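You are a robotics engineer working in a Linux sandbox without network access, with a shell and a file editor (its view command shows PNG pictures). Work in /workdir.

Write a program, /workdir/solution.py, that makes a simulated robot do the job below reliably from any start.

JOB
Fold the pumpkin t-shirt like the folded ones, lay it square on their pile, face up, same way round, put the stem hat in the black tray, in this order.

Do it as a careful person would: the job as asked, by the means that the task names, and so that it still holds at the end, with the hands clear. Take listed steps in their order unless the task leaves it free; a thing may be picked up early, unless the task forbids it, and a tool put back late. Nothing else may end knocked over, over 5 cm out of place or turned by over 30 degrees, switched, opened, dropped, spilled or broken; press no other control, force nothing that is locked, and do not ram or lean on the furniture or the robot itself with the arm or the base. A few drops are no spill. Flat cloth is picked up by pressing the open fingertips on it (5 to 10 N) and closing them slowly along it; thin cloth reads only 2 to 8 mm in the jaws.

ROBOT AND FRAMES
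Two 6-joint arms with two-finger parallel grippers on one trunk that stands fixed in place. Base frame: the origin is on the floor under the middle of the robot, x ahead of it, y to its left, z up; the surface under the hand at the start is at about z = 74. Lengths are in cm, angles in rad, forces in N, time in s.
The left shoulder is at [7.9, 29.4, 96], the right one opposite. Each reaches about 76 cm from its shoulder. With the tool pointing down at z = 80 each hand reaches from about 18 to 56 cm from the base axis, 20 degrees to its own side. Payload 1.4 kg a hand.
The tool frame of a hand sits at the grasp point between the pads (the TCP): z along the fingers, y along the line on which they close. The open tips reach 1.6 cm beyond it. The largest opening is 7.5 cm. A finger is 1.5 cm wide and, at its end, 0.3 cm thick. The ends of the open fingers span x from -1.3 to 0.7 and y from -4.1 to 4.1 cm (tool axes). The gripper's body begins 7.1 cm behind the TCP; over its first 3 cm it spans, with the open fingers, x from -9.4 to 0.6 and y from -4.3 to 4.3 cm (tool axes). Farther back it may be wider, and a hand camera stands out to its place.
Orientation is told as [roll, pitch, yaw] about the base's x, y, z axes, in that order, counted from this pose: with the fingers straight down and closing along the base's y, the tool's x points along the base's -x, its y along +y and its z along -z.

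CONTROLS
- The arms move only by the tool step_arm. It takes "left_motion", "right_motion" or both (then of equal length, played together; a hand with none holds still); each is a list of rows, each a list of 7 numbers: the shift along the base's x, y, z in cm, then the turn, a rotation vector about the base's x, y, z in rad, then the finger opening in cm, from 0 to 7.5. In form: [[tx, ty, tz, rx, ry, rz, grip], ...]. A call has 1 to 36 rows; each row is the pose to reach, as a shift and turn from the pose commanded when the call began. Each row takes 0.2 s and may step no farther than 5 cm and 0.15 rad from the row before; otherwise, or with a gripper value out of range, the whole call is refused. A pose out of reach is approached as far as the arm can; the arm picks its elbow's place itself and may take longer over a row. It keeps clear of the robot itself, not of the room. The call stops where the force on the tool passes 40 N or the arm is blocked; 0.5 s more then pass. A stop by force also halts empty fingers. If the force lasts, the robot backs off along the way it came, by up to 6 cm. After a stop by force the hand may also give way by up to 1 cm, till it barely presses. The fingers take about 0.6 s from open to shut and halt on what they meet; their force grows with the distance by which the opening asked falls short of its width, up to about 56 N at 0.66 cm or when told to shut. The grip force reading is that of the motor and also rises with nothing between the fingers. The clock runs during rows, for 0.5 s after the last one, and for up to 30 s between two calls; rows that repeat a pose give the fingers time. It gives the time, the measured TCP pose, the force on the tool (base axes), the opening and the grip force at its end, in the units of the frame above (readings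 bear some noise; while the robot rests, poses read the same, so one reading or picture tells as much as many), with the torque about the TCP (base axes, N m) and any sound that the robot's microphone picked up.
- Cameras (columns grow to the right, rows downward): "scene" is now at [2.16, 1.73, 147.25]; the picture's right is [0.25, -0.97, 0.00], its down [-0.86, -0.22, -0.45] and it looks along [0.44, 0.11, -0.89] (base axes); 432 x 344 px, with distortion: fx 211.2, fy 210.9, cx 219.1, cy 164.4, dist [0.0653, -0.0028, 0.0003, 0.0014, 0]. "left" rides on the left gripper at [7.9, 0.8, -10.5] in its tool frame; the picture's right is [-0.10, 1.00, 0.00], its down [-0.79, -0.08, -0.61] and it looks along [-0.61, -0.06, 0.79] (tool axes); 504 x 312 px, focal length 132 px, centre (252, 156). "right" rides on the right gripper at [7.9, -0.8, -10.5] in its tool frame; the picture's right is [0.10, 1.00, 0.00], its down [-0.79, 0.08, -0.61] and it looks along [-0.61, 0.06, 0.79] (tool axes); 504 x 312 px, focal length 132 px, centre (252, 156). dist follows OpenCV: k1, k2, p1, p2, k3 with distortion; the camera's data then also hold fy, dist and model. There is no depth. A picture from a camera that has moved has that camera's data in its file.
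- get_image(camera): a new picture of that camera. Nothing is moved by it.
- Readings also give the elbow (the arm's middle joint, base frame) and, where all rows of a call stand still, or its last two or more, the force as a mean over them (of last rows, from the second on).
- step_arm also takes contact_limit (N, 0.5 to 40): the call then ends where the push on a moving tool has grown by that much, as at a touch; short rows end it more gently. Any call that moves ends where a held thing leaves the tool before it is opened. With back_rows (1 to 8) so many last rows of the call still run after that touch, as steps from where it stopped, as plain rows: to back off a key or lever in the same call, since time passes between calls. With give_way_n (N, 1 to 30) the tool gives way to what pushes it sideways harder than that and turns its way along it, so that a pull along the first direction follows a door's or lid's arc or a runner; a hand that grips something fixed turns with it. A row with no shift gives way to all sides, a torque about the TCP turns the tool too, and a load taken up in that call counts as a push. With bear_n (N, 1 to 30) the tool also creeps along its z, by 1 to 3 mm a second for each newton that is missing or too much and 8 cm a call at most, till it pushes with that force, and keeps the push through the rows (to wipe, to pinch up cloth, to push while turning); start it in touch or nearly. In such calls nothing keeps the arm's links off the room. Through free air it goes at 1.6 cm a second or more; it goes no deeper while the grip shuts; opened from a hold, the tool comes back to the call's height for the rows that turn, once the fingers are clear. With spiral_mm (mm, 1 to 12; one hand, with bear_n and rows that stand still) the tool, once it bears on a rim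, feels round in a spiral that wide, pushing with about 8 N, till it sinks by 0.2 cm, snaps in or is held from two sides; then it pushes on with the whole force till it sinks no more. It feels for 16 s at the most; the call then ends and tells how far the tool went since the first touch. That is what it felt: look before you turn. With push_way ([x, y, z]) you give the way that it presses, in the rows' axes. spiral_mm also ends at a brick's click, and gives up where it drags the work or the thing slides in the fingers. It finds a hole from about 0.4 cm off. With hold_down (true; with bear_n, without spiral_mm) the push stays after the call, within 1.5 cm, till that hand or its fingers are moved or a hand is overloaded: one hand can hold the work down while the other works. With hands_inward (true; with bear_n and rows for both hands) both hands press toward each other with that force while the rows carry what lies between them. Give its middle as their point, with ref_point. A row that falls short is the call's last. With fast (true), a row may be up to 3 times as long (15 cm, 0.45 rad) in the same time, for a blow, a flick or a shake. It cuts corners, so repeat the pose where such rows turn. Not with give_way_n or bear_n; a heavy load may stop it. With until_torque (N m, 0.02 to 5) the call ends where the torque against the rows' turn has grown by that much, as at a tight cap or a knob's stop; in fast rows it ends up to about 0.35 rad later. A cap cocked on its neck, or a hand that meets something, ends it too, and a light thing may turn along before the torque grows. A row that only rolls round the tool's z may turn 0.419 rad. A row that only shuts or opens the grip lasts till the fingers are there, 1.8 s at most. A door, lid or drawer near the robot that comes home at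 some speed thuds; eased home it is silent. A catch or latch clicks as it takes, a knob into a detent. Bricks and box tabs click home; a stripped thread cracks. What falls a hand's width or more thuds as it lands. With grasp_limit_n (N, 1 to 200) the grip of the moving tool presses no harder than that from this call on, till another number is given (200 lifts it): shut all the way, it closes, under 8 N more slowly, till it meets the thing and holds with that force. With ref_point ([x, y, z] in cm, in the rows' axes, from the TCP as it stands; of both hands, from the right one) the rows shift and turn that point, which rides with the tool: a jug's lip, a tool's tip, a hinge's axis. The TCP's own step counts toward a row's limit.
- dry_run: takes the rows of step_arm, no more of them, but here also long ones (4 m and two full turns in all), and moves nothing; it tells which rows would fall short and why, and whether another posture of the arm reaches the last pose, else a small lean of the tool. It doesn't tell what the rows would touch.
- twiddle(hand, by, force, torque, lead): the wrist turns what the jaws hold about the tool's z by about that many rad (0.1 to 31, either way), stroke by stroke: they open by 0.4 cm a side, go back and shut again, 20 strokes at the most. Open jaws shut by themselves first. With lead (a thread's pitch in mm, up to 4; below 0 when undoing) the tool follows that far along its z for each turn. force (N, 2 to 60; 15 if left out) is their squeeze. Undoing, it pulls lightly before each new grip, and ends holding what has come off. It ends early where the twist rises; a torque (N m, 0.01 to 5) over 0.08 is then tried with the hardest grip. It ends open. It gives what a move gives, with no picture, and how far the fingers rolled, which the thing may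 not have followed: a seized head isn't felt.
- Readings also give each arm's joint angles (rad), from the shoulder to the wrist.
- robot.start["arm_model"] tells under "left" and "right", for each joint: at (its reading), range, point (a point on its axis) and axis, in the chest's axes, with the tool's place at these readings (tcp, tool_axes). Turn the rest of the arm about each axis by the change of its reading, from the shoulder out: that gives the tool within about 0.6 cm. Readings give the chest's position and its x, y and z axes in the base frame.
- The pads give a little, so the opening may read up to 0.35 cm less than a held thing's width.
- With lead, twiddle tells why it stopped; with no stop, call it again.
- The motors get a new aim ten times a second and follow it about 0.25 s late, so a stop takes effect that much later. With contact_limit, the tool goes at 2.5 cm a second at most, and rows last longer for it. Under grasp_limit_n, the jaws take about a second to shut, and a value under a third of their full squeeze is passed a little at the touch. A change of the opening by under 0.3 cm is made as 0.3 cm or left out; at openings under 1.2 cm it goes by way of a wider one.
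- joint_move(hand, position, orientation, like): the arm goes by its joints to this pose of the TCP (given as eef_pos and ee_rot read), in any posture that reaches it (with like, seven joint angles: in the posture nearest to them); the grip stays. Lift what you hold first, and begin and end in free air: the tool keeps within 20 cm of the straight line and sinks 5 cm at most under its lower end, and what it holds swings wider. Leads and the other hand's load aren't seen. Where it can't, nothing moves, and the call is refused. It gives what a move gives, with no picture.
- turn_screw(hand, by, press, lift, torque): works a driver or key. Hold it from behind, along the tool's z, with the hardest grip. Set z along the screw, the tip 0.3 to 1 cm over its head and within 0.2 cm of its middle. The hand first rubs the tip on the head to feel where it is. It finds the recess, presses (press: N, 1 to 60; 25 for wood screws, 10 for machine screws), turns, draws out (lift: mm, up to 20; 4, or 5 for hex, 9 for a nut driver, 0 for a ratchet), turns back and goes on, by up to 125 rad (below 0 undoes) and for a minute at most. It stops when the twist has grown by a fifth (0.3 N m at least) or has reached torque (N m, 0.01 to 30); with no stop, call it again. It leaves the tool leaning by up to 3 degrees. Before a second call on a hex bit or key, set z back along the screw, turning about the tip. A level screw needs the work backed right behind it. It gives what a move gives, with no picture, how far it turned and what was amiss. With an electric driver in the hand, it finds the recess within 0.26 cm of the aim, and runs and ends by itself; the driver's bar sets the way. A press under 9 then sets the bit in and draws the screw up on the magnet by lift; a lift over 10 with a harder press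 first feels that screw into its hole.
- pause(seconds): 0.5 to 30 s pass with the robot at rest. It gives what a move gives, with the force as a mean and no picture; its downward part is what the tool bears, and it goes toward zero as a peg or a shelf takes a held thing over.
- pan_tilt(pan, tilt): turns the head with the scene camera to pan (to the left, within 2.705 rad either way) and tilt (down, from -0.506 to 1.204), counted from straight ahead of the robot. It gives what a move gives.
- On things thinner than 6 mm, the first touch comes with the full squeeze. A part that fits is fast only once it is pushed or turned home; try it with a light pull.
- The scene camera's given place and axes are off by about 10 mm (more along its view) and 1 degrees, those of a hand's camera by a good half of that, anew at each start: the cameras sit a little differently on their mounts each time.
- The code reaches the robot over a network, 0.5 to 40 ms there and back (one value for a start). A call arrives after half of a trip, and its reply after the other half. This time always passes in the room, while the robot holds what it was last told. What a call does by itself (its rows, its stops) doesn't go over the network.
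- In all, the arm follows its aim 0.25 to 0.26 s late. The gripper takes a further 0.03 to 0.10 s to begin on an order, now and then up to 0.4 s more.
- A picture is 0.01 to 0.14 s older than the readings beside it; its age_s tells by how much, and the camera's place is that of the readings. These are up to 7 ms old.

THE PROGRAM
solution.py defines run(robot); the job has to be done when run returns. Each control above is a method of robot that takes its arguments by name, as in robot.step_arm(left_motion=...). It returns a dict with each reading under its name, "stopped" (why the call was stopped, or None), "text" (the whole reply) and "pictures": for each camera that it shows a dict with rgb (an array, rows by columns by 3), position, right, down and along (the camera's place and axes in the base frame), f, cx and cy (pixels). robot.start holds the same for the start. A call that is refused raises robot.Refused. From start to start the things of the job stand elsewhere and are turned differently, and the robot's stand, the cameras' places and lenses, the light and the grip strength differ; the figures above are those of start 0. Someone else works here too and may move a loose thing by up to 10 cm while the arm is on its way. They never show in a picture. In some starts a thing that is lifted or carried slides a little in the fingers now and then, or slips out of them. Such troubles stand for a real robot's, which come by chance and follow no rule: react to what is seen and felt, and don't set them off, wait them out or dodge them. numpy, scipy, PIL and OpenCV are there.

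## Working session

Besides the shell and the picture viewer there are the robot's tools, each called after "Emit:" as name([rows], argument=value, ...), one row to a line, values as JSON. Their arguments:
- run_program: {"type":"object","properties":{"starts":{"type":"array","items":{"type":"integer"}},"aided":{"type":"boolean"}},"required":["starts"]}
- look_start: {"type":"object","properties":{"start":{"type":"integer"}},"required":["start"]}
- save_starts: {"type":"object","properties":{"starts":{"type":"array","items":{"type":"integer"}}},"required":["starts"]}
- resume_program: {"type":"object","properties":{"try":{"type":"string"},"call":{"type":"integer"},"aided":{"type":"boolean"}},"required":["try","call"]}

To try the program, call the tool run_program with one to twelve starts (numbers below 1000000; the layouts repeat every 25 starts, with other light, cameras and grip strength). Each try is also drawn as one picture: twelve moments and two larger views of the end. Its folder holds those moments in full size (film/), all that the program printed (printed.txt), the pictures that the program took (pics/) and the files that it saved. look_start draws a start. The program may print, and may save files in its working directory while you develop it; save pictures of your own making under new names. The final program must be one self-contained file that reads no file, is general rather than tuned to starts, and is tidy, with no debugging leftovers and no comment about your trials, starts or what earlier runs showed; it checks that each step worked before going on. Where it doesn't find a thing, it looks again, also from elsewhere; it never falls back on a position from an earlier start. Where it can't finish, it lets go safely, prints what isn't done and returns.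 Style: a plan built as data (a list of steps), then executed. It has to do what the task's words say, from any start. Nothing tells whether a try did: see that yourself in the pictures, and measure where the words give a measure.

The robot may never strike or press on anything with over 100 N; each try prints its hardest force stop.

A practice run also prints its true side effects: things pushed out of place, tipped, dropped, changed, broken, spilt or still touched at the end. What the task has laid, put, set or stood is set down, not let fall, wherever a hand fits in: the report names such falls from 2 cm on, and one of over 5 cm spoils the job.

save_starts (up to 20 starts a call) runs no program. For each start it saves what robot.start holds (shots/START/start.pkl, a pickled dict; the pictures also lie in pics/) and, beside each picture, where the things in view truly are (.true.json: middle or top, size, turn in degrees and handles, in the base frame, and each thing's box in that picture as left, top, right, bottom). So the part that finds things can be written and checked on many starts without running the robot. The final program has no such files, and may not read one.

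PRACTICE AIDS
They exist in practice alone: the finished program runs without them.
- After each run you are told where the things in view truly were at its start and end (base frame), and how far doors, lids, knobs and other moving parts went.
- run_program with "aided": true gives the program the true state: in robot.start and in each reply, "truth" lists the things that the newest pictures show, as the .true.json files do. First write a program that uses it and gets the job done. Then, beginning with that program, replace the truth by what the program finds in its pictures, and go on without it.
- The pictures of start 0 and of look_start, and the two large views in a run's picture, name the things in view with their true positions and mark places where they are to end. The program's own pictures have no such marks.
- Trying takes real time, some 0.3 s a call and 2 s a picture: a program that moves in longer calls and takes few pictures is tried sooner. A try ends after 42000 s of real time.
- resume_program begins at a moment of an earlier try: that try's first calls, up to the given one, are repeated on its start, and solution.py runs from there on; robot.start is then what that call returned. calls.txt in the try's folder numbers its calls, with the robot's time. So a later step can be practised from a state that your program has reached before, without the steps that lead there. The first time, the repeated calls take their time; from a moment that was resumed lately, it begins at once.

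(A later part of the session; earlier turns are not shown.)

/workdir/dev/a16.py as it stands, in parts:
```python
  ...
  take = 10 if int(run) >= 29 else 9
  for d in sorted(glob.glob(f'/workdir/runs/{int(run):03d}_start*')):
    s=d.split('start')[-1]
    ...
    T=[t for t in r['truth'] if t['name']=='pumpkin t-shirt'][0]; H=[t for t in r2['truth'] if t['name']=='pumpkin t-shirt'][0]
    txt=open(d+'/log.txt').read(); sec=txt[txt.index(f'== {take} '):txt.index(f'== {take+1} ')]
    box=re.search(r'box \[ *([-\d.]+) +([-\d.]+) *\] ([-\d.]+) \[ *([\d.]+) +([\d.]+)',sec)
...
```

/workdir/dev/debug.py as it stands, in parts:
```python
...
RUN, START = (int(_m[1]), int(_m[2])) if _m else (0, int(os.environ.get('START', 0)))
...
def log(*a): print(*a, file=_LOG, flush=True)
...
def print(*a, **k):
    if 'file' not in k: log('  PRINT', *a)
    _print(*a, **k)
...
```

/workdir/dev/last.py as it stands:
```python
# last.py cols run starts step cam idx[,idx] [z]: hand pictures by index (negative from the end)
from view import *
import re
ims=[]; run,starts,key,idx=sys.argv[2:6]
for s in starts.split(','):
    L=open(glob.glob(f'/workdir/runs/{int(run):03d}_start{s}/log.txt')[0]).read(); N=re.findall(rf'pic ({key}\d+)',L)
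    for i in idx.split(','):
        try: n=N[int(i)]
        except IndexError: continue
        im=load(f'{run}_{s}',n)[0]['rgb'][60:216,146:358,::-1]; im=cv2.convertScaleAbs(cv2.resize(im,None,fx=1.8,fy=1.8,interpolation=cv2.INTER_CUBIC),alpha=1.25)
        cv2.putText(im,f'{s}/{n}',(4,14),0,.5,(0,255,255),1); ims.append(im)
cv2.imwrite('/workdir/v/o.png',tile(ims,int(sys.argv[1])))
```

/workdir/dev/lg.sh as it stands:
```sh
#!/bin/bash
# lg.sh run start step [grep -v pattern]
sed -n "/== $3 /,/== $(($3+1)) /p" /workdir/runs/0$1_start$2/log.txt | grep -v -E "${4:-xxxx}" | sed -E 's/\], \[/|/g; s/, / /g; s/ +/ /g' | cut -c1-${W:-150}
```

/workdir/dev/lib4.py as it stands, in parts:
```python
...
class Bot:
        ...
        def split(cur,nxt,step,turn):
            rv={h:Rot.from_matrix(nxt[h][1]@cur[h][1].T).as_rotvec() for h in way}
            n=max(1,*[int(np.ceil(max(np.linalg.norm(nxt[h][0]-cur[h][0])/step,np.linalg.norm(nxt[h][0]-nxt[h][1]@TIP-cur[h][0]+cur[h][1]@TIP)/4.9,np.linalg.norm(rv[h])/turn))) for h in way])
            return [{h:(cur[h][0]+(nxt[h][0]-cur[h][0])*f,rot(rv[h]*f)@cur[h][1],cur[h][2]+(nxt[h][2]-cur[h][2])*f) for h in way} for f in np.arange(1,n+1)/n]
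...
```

View /workdir/v/o.png

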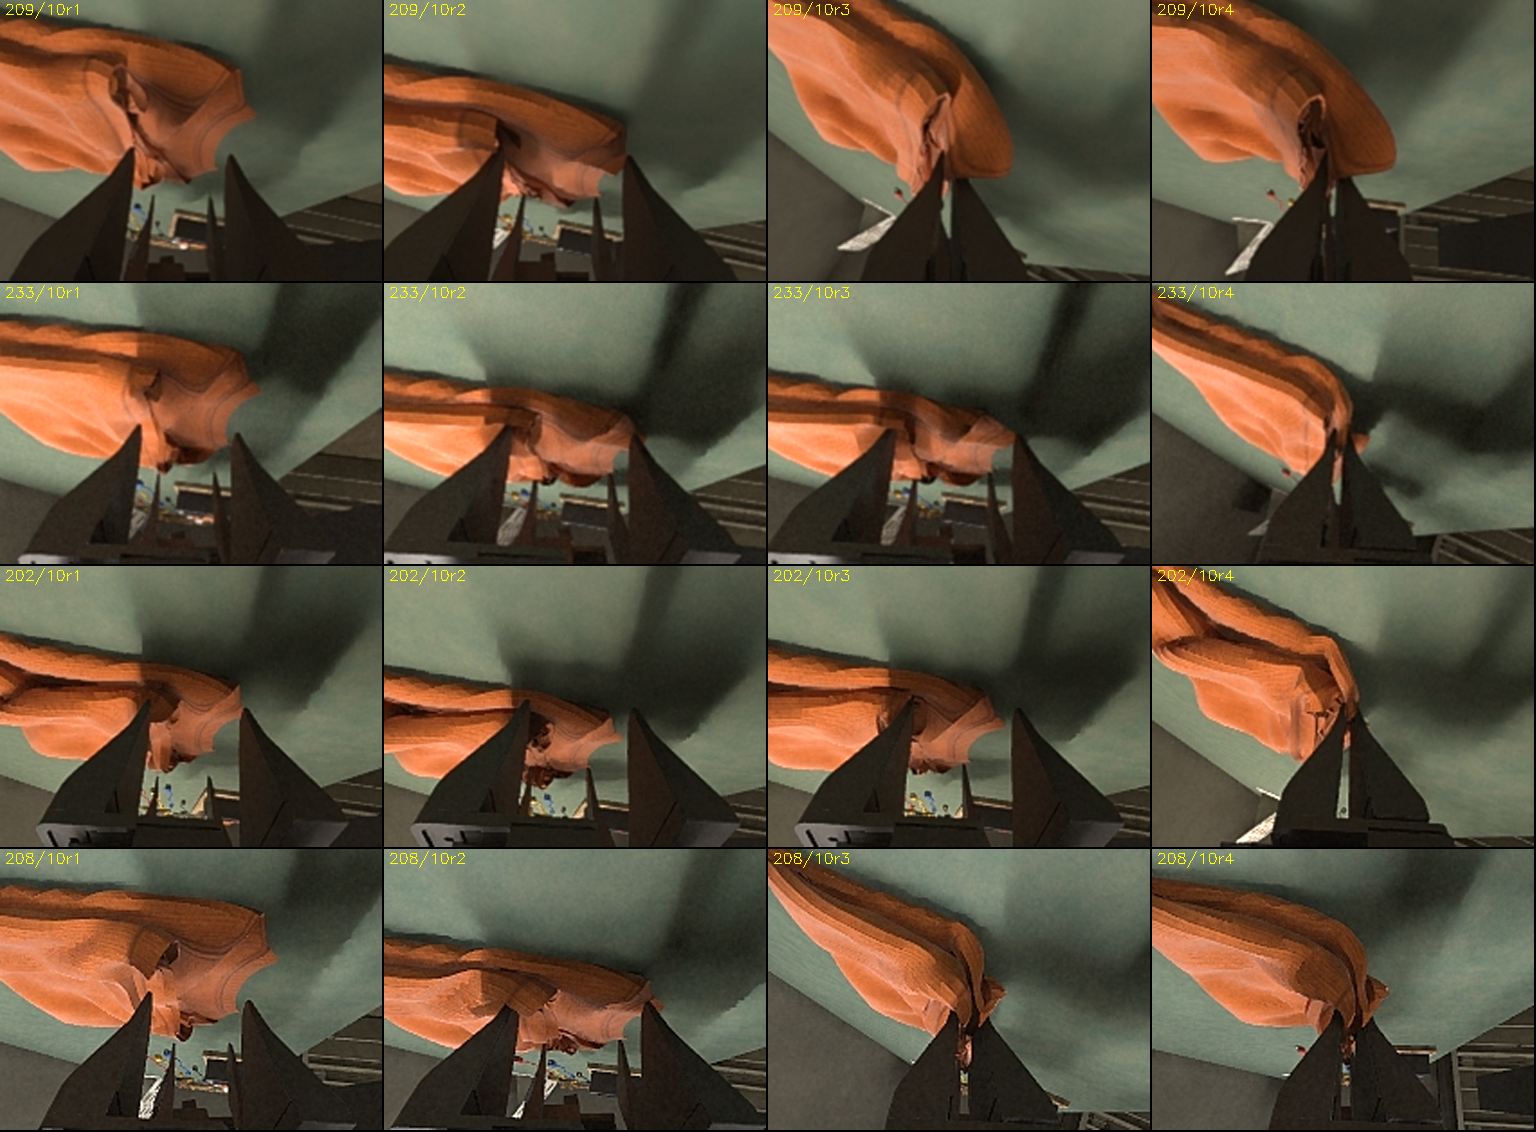

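```bash
cd /workdir/dev; python3 last.py 4 30 210,200,205,208 11l 0,1,2; cp ../v/o.png ../v/o1.png; python3 last.py 5 30 206,210,233,235,207 3l -4,-3,-2,-1; W=170 ./lg.sh 30 210 3 "rise|park"; W=170 ./lg.sh 30 206 3 "rise|park"
```

```text
== 3 fold the right side in (call 35) bias [-4.2 0.9]
36 pic 3s0 [[26.8 1.4 74.2|29.0 21.0 74.5|57.9 9.8 75.9|56.5 -7.9 74.2]] [65.5 14.8 74.2] 76.2
37 [50] come l[54.2 -7.6 83.5][-1 -40 -3] F[-3 3 0] o5.54/0 
38 pic 3l0 [[26.8 1.4 74.2|29.0 21.0 74.5|57.9 9.8 75.9|56.5 -7.9 74.2]] [65.5 14.8 74.2] 76.2
 > match [-0.9 0.6] q0.97 at [53.36 -7.16]
39 [51] land_on_edges l[53.5 -6.9 78.7][-1 -40 -3] F[0 -1 0] o5.54/0 
40 pic 3l1 [[26.8 1.4 74.2|29.0 21.0 74.5|57.9 9.8 75.9|56.5 -7.9 74.2]] [65.5 14.8 74.2] 76.2
 > match [-0.8 0.1] q0.98 at [52.56 -7.06]
41 [52] land_on_edges l[52.6 -6.3 76. ][-1 -40 -3] F[1 0 0] o3.74/0 
42 [54] press l[52.9 -6.6 74.6][-1 -41 -2] F[0 0 1] o3.74/0 
43 [56] press l[53.4 -6.8 74.5][-2 -42 -2] F[-2 2 5] o3.74/0 
44 pic 3l2 [[26.7 1.4 74.2|29.1 21.0 74.5|58.0 9.7 75.9|57.2 -7.9 74.1]] [65.6 14.8 74.2] 76.2
 > match [ 0.9 -0.1] q0.96 at [53.46 -7.16]
45 [59] pinch_up l[54.1 -6.2 74.5][-4 -44 0] F[0 -2 4] o0.16/55 
46 [60] lift l[54.1 -6.1 76.7][0 -41 -3] F[-2 2 -1] o0.16/54 
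47 [64] swing l[56.4 14.4 78.9][-1 -41 -3] F[0 -1 1] o0.16/55 
48 pic 3l3 [[28.1 11.4 74.7|29.9 19.4 74.5|58.6 7.8 75.7|58.9 12.7 80.2]] [65.9 12.2 74.2] 80.5
49 [66] release l[54.1 18.5 83. ][0 -40 -3] F[2 0 0] o2.46/0 
50 pic 3l4 [[28.1 11.4 74.7|29.9 19.4 74.5|58.6 7.7 75.6|59.8 12.6 76.3]] [65.9 12.2 74.2] 77.6
53 pic 3s1 [[28.1 11.4 74.7|29.9 19.4 74.5|58.6 7.7 75.6|59.8 12.6 76.3]] [65.9 12.2 74.2] 77.6
 > after: True shirt [30.78 14.5 ] -4.5 out [37.38 8.96] [32.29 -9.24]
== 4 pull the hem clear of the robot (call 53) bias [-4.2 0.9]
== 3 fold the right side in (call 35) bias [-0.5 1. ]
36 pic 3s0 [[22.2 5.5 74.2|22.5 26.8 74.7|51.7 16.2 75.4|52.9 -2.5 74.2]] [60.5 20.6 74.2] 76.7
37 [52] come l[51. -0.7 83.2][-1 -21 -1] F[-2 2 0] o5.57/0 
38 pic 3l0 [[22.2 5.5 74.2|22.5 26.8 74.7|51.7 16.2 75.4|52.9 -2.5 74.2]] [60.5 20.6 74.2] 76.7
 > match [ 1.2 -2.5] q0.96 at [52. -3.55]
39 [53] land_on_edges l[51.6 -2.9 78.1][-1 -22 -1] F[-2 3 0] o5.57/0 
40 pic 3l1 [[22.2 5.5 74.2|22.5 26.8 74.7|51.7 16.2 75.4|52.9 -2.5 74.2]] [60.5 20.6 74.2] 76.7
 > match [-0.6 -0.5] q0.98 at [51.4 -4.05]
41 [54] land_on_edges l[51.6 -3.6 76.5][-2 -23 -1] F[-1 0 0] o3.67/0 
42 [56] press l[51.9 -3.9 75.3][-2 -24 -1] F[-1 0 5] o3.67/0 
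43 pic 3l2 [[22.2 5.5 74.2|22.5 26.8 74.7|51.7 16.2 75.4|52.9 -2.5 74.1]] [60.5 20.6 74.2] 76.7
 > match [-0.5 0. ] q0.98 at [50.9 -4.05]
44 [58] land_on_edges l[50.4 -3. 77.4][-1 -22 -1] F[0 0 0] o3.67/0 
45 [60] press l[50.9 -3.5 76.6][-2 -24 -1] F[0 0 0] o3.67/0 
46 [62] press l[50.9 -3.5 75.3][-2 -24 -1] F[-1 1 4] o3.67/0 
47 pic 3l3 [[22.2 5.5 74.2|22.5 26.8 74.7|51.7 16.2 75.4|52.8 -2.5 74.1]] [60.5 20.5 74.2] 76.7
 > match [-0.1 0. ] q0.97 at [50.8 -4.05]
48 [65] pinch_up l[51.2 -2.9 75.2][-4 -25 0] F[0 -2 7] o0.16/50 
49 [66] lift l[51.1 -2.6 78.2][-2 -23 -1] F[-3 2 -1] o0.15/50 
50 [69] swing l[52.6 18.5 78.3][0 -22 -1] F[0 0 0] o0.15/50 
51 pic 3l4 [[22.3 12.1 74.8|23.0 26.2 74.7|52.2 14.8 74.7|52.9 18.3 78.2]] [60.9 18.9 74.2] 78.5
52 [71] release l[51.1 22.1 83.1][0 -21 -1] F[1 0 0] o2.5/0 
53 pic 3l5 [[22.3 12.1 74.9|23.0 26.2 74.7|52.2 14.7 74.6|52.4 18.5 77.6]] [60.9 18.9 74.2] 78.4
56 pic 3s1 [[22.3 12.1 74.9|23.0 26.2 74.7|52.2 14.7 74.6|52.4 18.5 77.6]] [60.9 18.9 74.2] 78.4
 > after: True shirt [22.42 19.58] -1.0 out [ 2.39 10.22] [ 10.51 -10.14]
== 4 pull the hem clear of the robot (call 56) bias [-0.5 1. ]
```

View /workdir/v/o1.png

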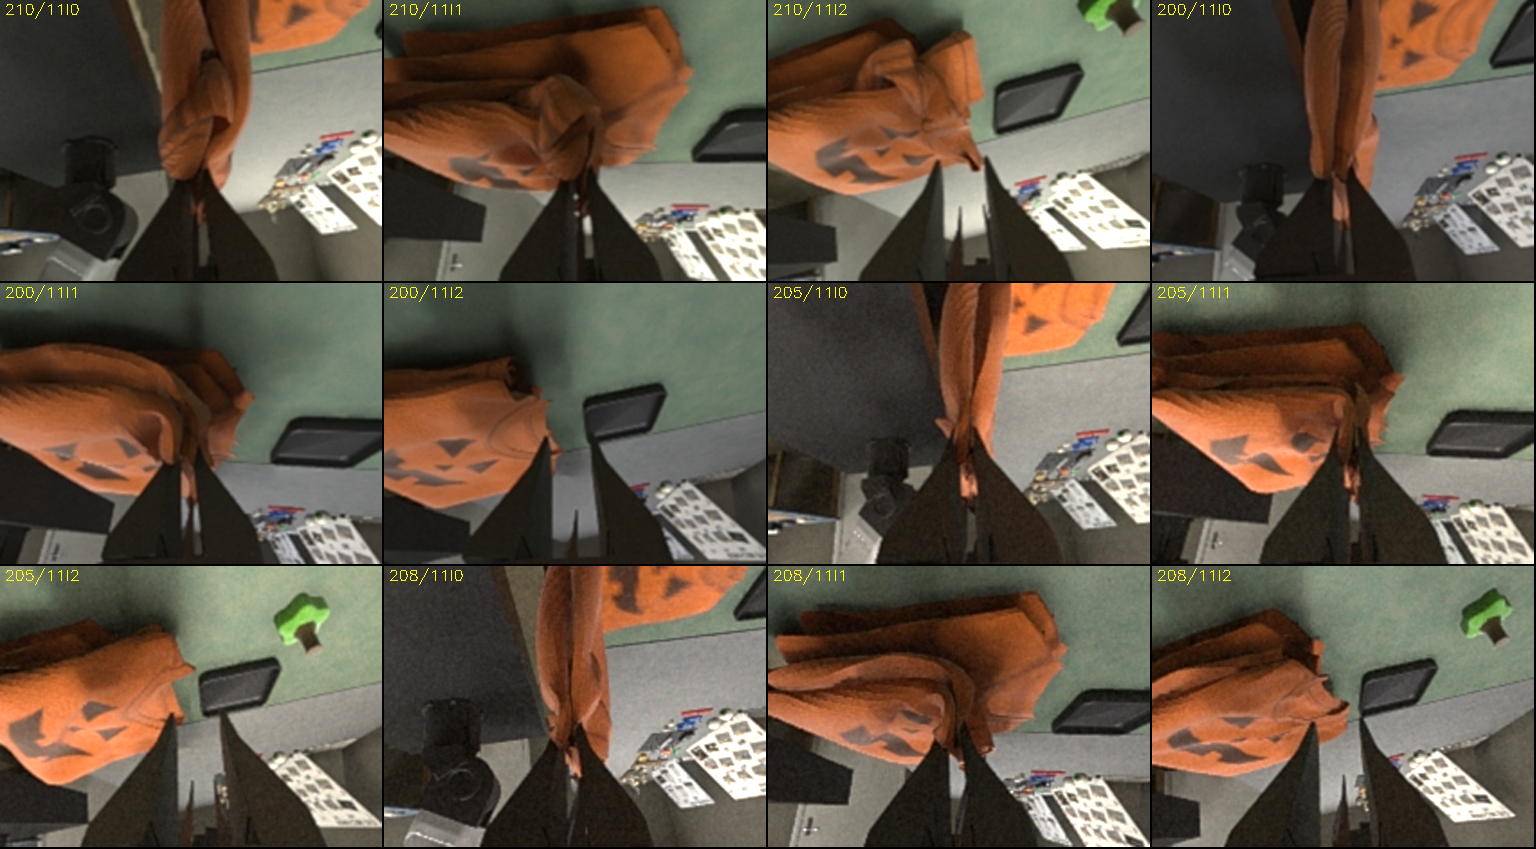

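View /workdir/v/o.png

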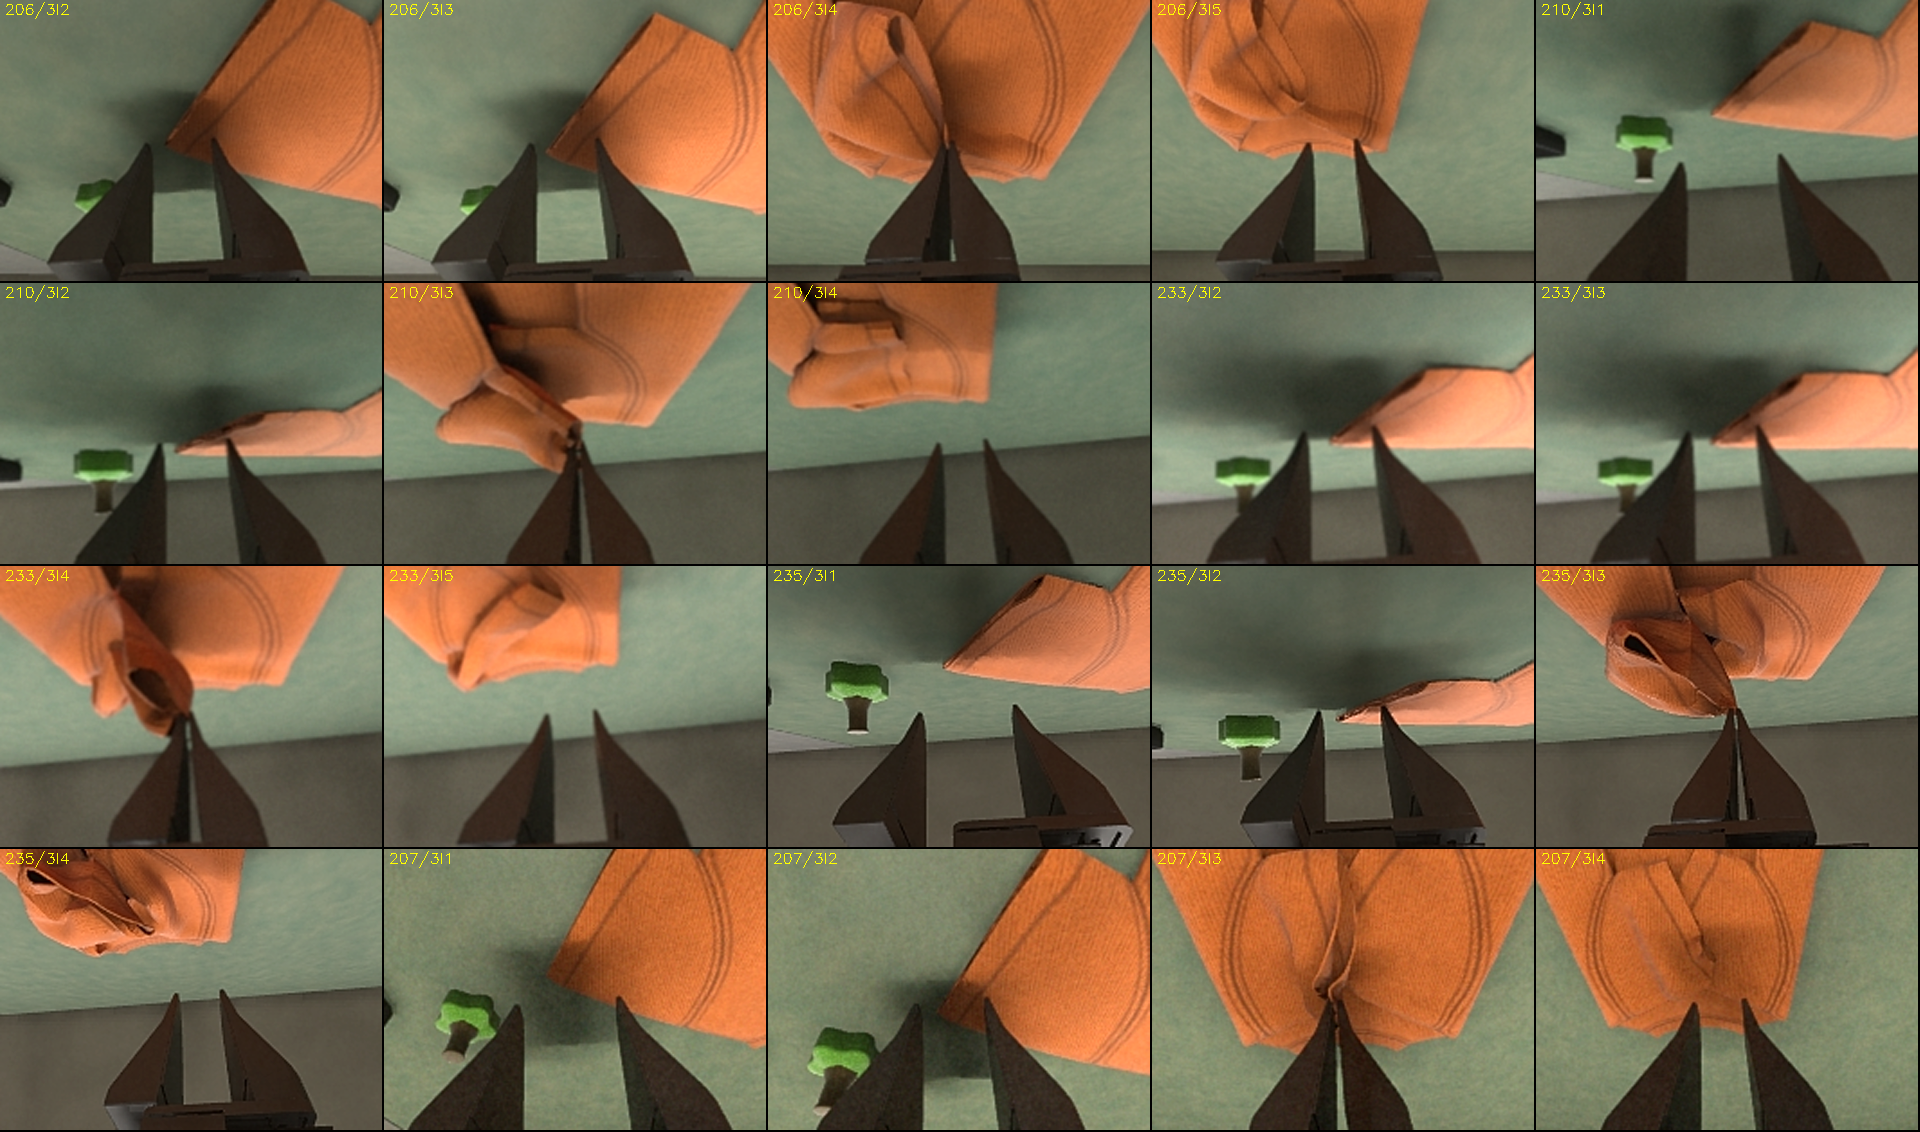

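```bash
cd /workdir/dev; cat > a17.py <<'EOF'
# a17.py RUN..: sleeve pinches: lean, reach, opening, how the nape moved, height afterwards
from view import *
import re
num=lambda t:np.array([float(x) for x in re.findall(r'-?\d+\.?\d*',t)])
for run in sys.argv[1:]:
  for d in sorted(glob.glob(f'/workdir/runs/{int(run):03d}_start*')):
    s=d.split('start')[-1]; txt=open(d+'/log.txt').read(); out=f'{run} {s}'
    for st in (2,3):
        try: sec=txt[txt.index(f'== {st} '):txt.index(f'== {st+1} ')]
        except ValueError: continue
        m=re.findall(r'pinch_up ([lr])\[(.*?)\]\[(.*?)\] F\[(.*?)\] o([\d.]+)',sec)
        if not m: continue
        h,pos,rot,F,o=m[-1]; pos=num(pos); rot=num(rot)
        pics=[num(x) for x in re.findall(r'pic \d+\w\d+ (.*)',sec)]
        a,b=pics[0],pics[-1]; k=6 if st==2 else 9
        u=a[12:14]-(a[0:2]+a[3:5])/2 if st==2 else u; u=u/np.linalg.norm(u); v=np.array([-u[1],u[0]])
        pre=pics[-3]
        r=np.hypot(pos[0]-6,pos[1]-(30 if h=='l' else -30))
        out+=f' | {h} r{r:.0f} roll{rot[0]:3.0f} lean{rot[1]:4.0f} o{float(o):.2f} nape dv{(b[12:14]-a[12:14])@v:4.1f} tip u{(pre[k:k+2]-pre[12:14])@u+38.5:5.1f} z{pre[k+2]-74:4.1f} top{b[15]-74:4.1f}'
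    print(out)
EOF
python3 a17.py 27 28 29 30; K=5 python3 sv.py 12 27/S3/125-136 28/S3/150-161 29/S3/175-186 30/S3/200-235
```

```text
27 125 | l r44 roll  1 lean  -1 o0.21 nape dv 1.8 tip u 30.5 z 4.7 top 2.3 | l r54 roll -4 lean -21 o0.17 nape dv-1.8 tip u 30.2 z 3.2 top 3.9
27 126 | l r47 roll  1 lean  -8 o0.22 nape dv 1.4 tip u 32.1 z 4.7 top 2.5 | l r52 roll -2 lean -12 o0.22 nape dv-1.5 tip u 31.3 z 3.5 top 3.0
27 127 | l r41 roll  1 lean  -1 o0.20 nape dv 1.5 tip u 32.0 z 4.9 top 2.4 | l r55 roll -3 lean -23 o0.20 nape dv-1.8 tip u 31.6 z 2.4 top 3.0
27 128 | l r46 roll  0 lean  -1 o0.20 nape dv 1.7 tip u 30.1 z 5.6 top 2.1 | r r52 roll  0 lean -10 o0.20 nape dv-1.4 tip u 30.0 z 4.6 top 4.3
27 129 | l r42 roll  1 lean  -1 o0.27 nape dv 1.4 tip u 31.4 z 6.3 top 2.4 | r r48 roll  1 lean  -2 o0.28 nape dv-2.7 tip u 30.0 z 7.4 top 3.1
27 130 | l r41 roll  1 lean  -1 o0.21 nape dv 1.2 tip u 32.2 z 5.2 top 2.5 | l r52 roll -2 lean -15 o0.21 nape dv-1.7 tip u 31.5 z 3.8 top 2.5
27 131 | l r47 roll  1 lean  -8 o0.22 nape dv 1.5 tip u 30.4 z 4.2 top 4.0 | l r56 roll -5 lean -23 o0.16 nape dv-1.8 tip u 30.9 z 3.1 top 4.4
27 132 | l r45 roll  2 lean  -4 o0.26 nape dv 1.3 tip u 31.9 z 3.9 top 3.3 | l r52 roll -4 lean -10 o0.21 nape dv-1.7 tip u 31.8 z 3.5 top 2.7
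27 133 | l r47 roll  1 lean  -3 o0.30 nape dv 0.9 tip u 31.5 z 6.2 top 2.6 | r r54 roll  1 lean -19 o0.18 nape dv-0.6 tip u 29.7 z 4.6 top 4.8
27 134 | l r43 roll  1 lean  -1 o0.25 nape dv 1.6 tip u 30.1 z 5.9 top 2.2 | l r48 roll -2 lean  -6 o0.19 nape dv-1.7 tip u 30.4 z 4.9 top 4.0
27 135 | l r51 roll  1 lean -16 o0.19 nape dv 1.5 tip u 31.4 z 4.9 top 2.3 | l r61 roll -4 lean -41 o0.13 nape dv-1.9 tip u 28.5 z 4.9 top 4.8
27 136 | l r43 roll  1 lean  -1 o0.27 nape dv 1.7 tip u 31.9 z 4.6 top 2.6 | r r49 roll  0 lean  -7 o0.24 nape dv-1.5 tip u 30.1 z 4.5 top 2.9
28 150 | l r44 roll  1 lean  -1 o0.22 nape dv 1.8 tip u 32.0 z 4.6 top 2.5 | l r54 roll -3 lean -21 o0.20 nape dv-1.4 tip u 30.8 z 3.5 top 3.5
28 151 | l r47 roll  1 lean  -4 o0.22 nape dv 1.3 tip u 31.7 z 4.9 top 2.3 | l r52 roll -3 lean -12 o0.22 nape dv-1.6 tip u 31.6 z 5.0 top 2.5
28 152 | l r40 roll  1 lean  -1 o0.28 nape dv 1.6 tip u 32.3 z 5.9 top 2.7 | l r55 roll -3 lean -27 o0.17 nape dv-2.0 tip u 30.7 z 3.4 top 3.6
28 153 | l r46 roll  1 lean  -3 o0.19 nape dv 1.5 tip u 32.1 z 5.7 top 2.5 | r r52 roll  1 lean -12 o0.19 nape dv-0.9 tip u 31.6 z 3.9 top 2.9
28 154 | l r42 roll  1 lean   0 o0.35 nape dv 1.2 tip u 31.4 z 6.8 top 2.0 | r r48 roll  1 lean  -2 o0.30 nape dv-2.9 tip u 30.3 z 8.5 top 2.7
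28 155 | l r42 roll  1 lean  -1 o0.22 nape dv 1.3 tip u 31.7 z 5.2 top 2.5 | l r52 roll -2 lean -14 o0.15 nape dv-1.5 tip u 32.0 z 4.2 top 2.9
28 156 | l r47 roll  1 lean  -2 o0.24 nape dv 1.2 tip u 31.9 z 4.5 top 2.7 | l r56 roll -4 lean -25 o0.16 nape dv-1.7 tip u 31.2 z 2.8 top 3.7
28 157 | l r45 roll  1 lean  -1 o0.21 nape dv 1.4 tip u 31.8 z 4.4 top 2.4 | l r51 roll -2 lean -10 o0.22 nape dv-1.7 tip u 31.6 z 4.0 top 4.1
28 158 | l r46 roll  1 lean  -2 o0.23 nape dv 1.3 tip u 31.7 z 6.1 top 2.3 | r r55 roll -2 lean -18 o0.17 nape dv-1.1 tip u 30.8 z 5.7 top 2.5
28 159 | l r43 roll  2 lean  -1 o0.25 nape dv 1.1 tip u 32.2 z 5.8 top 2.6 | l r48 roll -2 lean  -8 o0.17 nape dv-1.9 tip u 30.9 z 4.0 top 3.4
28 160 | l r51 roll  1 lean -13 o0.17 nape dv 1.5 tip u 31.4 z 5.2 top 3.3 | l r60 roll -5 lean -47 o0.15 nape dv-1.6 tip u 27.0 z 4.3 top 4.6
28 161 | l r44 roll  1 lean  -1 o0.27 nape dv 1.9 tip u 31.9 z 5.5 top 2.5 | r r50 roll  0 lean  -6 o0.24 nape dv-1.2 tip u 30.6 z 5.0 top 2.6
29 175 | l r44 roll  1 lean  -1 o0.22 nape dv 1.6 tip u 32.2 z 5.1 top 2.5 | l r54 roll -3 lean -20 o0.20 nape dv-1.6 tip u 30.9 z 3.4 top 3.6
29 176 | l r48 roll  1 lean  -8 o0.24 nape dv 1.5 tip u 32.1 z 4.1 top 2.6 | l r52 roll -2 lean -12 o0.38 nape dv-1.4 tip u 30.8 z 4.5 top 2.6
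29 177 | l r40 roll  1 lean   0 o0.20 nape dv 1.2 tip u 32.3 z 5.5 top 2.5 | l r55 roll -2 lean -27 o0.20 nape dv-2.5 tip u 30.3 z 3.7 top 3.0
29 178 | l r47 roll  0 lean  -1 o0.20 nape dv 1.3 tip u 32.0 z 4.3 top 2.5 | r r52 roll  0 lean -12 o0.22 nape dv-1.2 tip u 30.9 z 4.6 top 3.3
29 179 | l r42 roll  1 lean  -1 o0.26 nape dv 1.3 tip u 31.0 z 6.7 top 2.5 | r r48 roll  1 lean  -2 o0.29 nape dv-2.0 tip u 30.3 z 7.8 top 3.2
29 180 | l r42 roll  1 lean  -1 o0.22 nape dv 1.4 tip u 32.1 z 4.7 top 2.5 | l r52 roll -2 lean -15 o0.19 nape dv-1.6 tip u 31.3 z 3.8 top 2.5
29 181 | l r48 roll  1 lean  -6 o0.24 nape dv 1.8 tip u 32.4 z 4.9 top 2.4 | l r56 roll -4 lean -25 o0.16 nape dv-2.0 tip u 29.7 z 3.1 top 3.8
29 182 | l r46 roll  1 lean  -1 o0.20 nape dv 1.3 tip u 32.3 z 4.3 top 2.4 | l r51 roll -2 lean -12 o0.26 nape dv-1.4 tip u 30.8 z 5.1 top 2.6
29 183 | l r46 roll  1 lean  -1 o0.23 nape dv 1.1 tip u 31.8 z 5.4 top 2.3 | l r60 roll -4 lean -44 o0.13 nape dv-2.0 tip u 27.4 z 3.8 top 4.6
29 184 | l r43 roll  1 lean  -1 o0.23 nape dv 1.7 tip u 31.9 z 5.1 top 2.5 | l r49 roll -3 lean  -8 o0.23 nape dv-1.3 tip u 31.6 z 5.7 top 2.5
29 185 | l r51 roll  1 lean  -9 o0.16 nape dv 1.4 tip u 32.8 z 6.1 top 2.5 | l r60 roll -5 lean -50 o0.12 nape dv-1.8 tip u 30.8 z 3.2 top 4.1
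29 186 | l r43 roll  1 lean  -1 o0.26 nape dv 1.7 tip u 31.9 z 5.6 top 2.5 | r r50 roll  0 lean  -7 o0.22 nape dv-1.2 tip u 30.0 z 4.9 top 3.3
30 200 | l r44 roll  1 lean  -1 o0.21 nape dv 1.4 tip u 32.2 z 4.7 top 2.0 | l r55 roll -3 lean -19 o0.24 nape dv-1.7 tip u 31.1 z 4.7 top 2.8
30 201 | l r47 roll  1 lean  -4 o0.18 nape dv 1.8 tip u 32.3 z 4.2 top 2.0 | l r51 roll -3 lean -10 o0.23 nape dv-1.6 tip u 30.8 z 5.6 top 2.4
30 202 | l r40 roll  1 lean  -1 o0.27 nape dv 1.3 tip u 32.8 z 6.1 top 2.6 | l r55 roll -3 lean -29 o0.18 nape dv-2.2 tip u 30.3 z 4.8 top 4.1
30 205 | l r41 roll  1 lean  -1 o0.17 nape dv 1.3 tip u 32.4 z 4.8 top 2.4 | l r52 roll -3 lean -13 o0.20 nape dv-1.6 tip u 31.4 z 4.8 top 3.4
30 206 | l r47 roll  1 lean  -5 o0.22 nape dv 1.3 tip u 32.2 z 5.0 top 2.7 | l r56 roll -4 lean -25 o0.16 nape dv-1.7 tip u 30.5 z 4.2 top 4.4
30 207 | l r46 roll  1 lean  -1 o0.19 nape dv 1.3 tip u 31.8 z 4.0 top 2.0 | l r52 roll -3 lean -11 o0.31 nape dv-1.7 tip u 31.4 z 5.3 top 2.9
30 208 | l r46 roll  1 lean  -6 o0.26 nape dv 1.4 tip u 31.8 z 6.5 top 2.8 | l r60 roll -4 lean -45 o0.17 nape dv-2.0 tip u 31.0 z 5.3 top 4.5
30 209 | l r43 roll  1 lean  -1 o0.24 nape dv 1.6 tip u 32.1 z 5.5 top 2.7 | l r48 roll -2 lean  -7 o0.21 nape dv-1.7 tip u 31.3 z 5.7 top 2.9
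30 210 | l r51 roll  1 lean -23 o0.18 nape dv 0.8 tip u 31.6 z 5.7 top 2.2 | l r60 roll -4 lean -44 o0.16 nape dv-2.6 tip u 31.5 z 6.2 top 3.6
30 231 | l r47 roll  1 lean  -6 o0.21 nape dv 2.0 tip u 31.8 z 5.3 top 2.6 | l r56 roll -6 lean -23 o0.15 nape dv-1.5 tip u 32.0 z 5.4 top 4.8
30 233 | l r47 roll  1 lean  -6 o0.24 nape dv 1.7 tip u 31.6 z 6.5 top 2.6 | l r60 roll -4 lean -42 o0.16 nape dv-2.1 tip u 28.9 z 6.7 top 4.1
30 235 | l r50 roll  1 lean -12 o0.17 nape dv 2.0 tip u 31.4 z 6.0 top 3.2 | l r60 roll -5 lean -47 o0.13 nape dv-1.7 tip u 26.4 z 6.5 top 5.4
```

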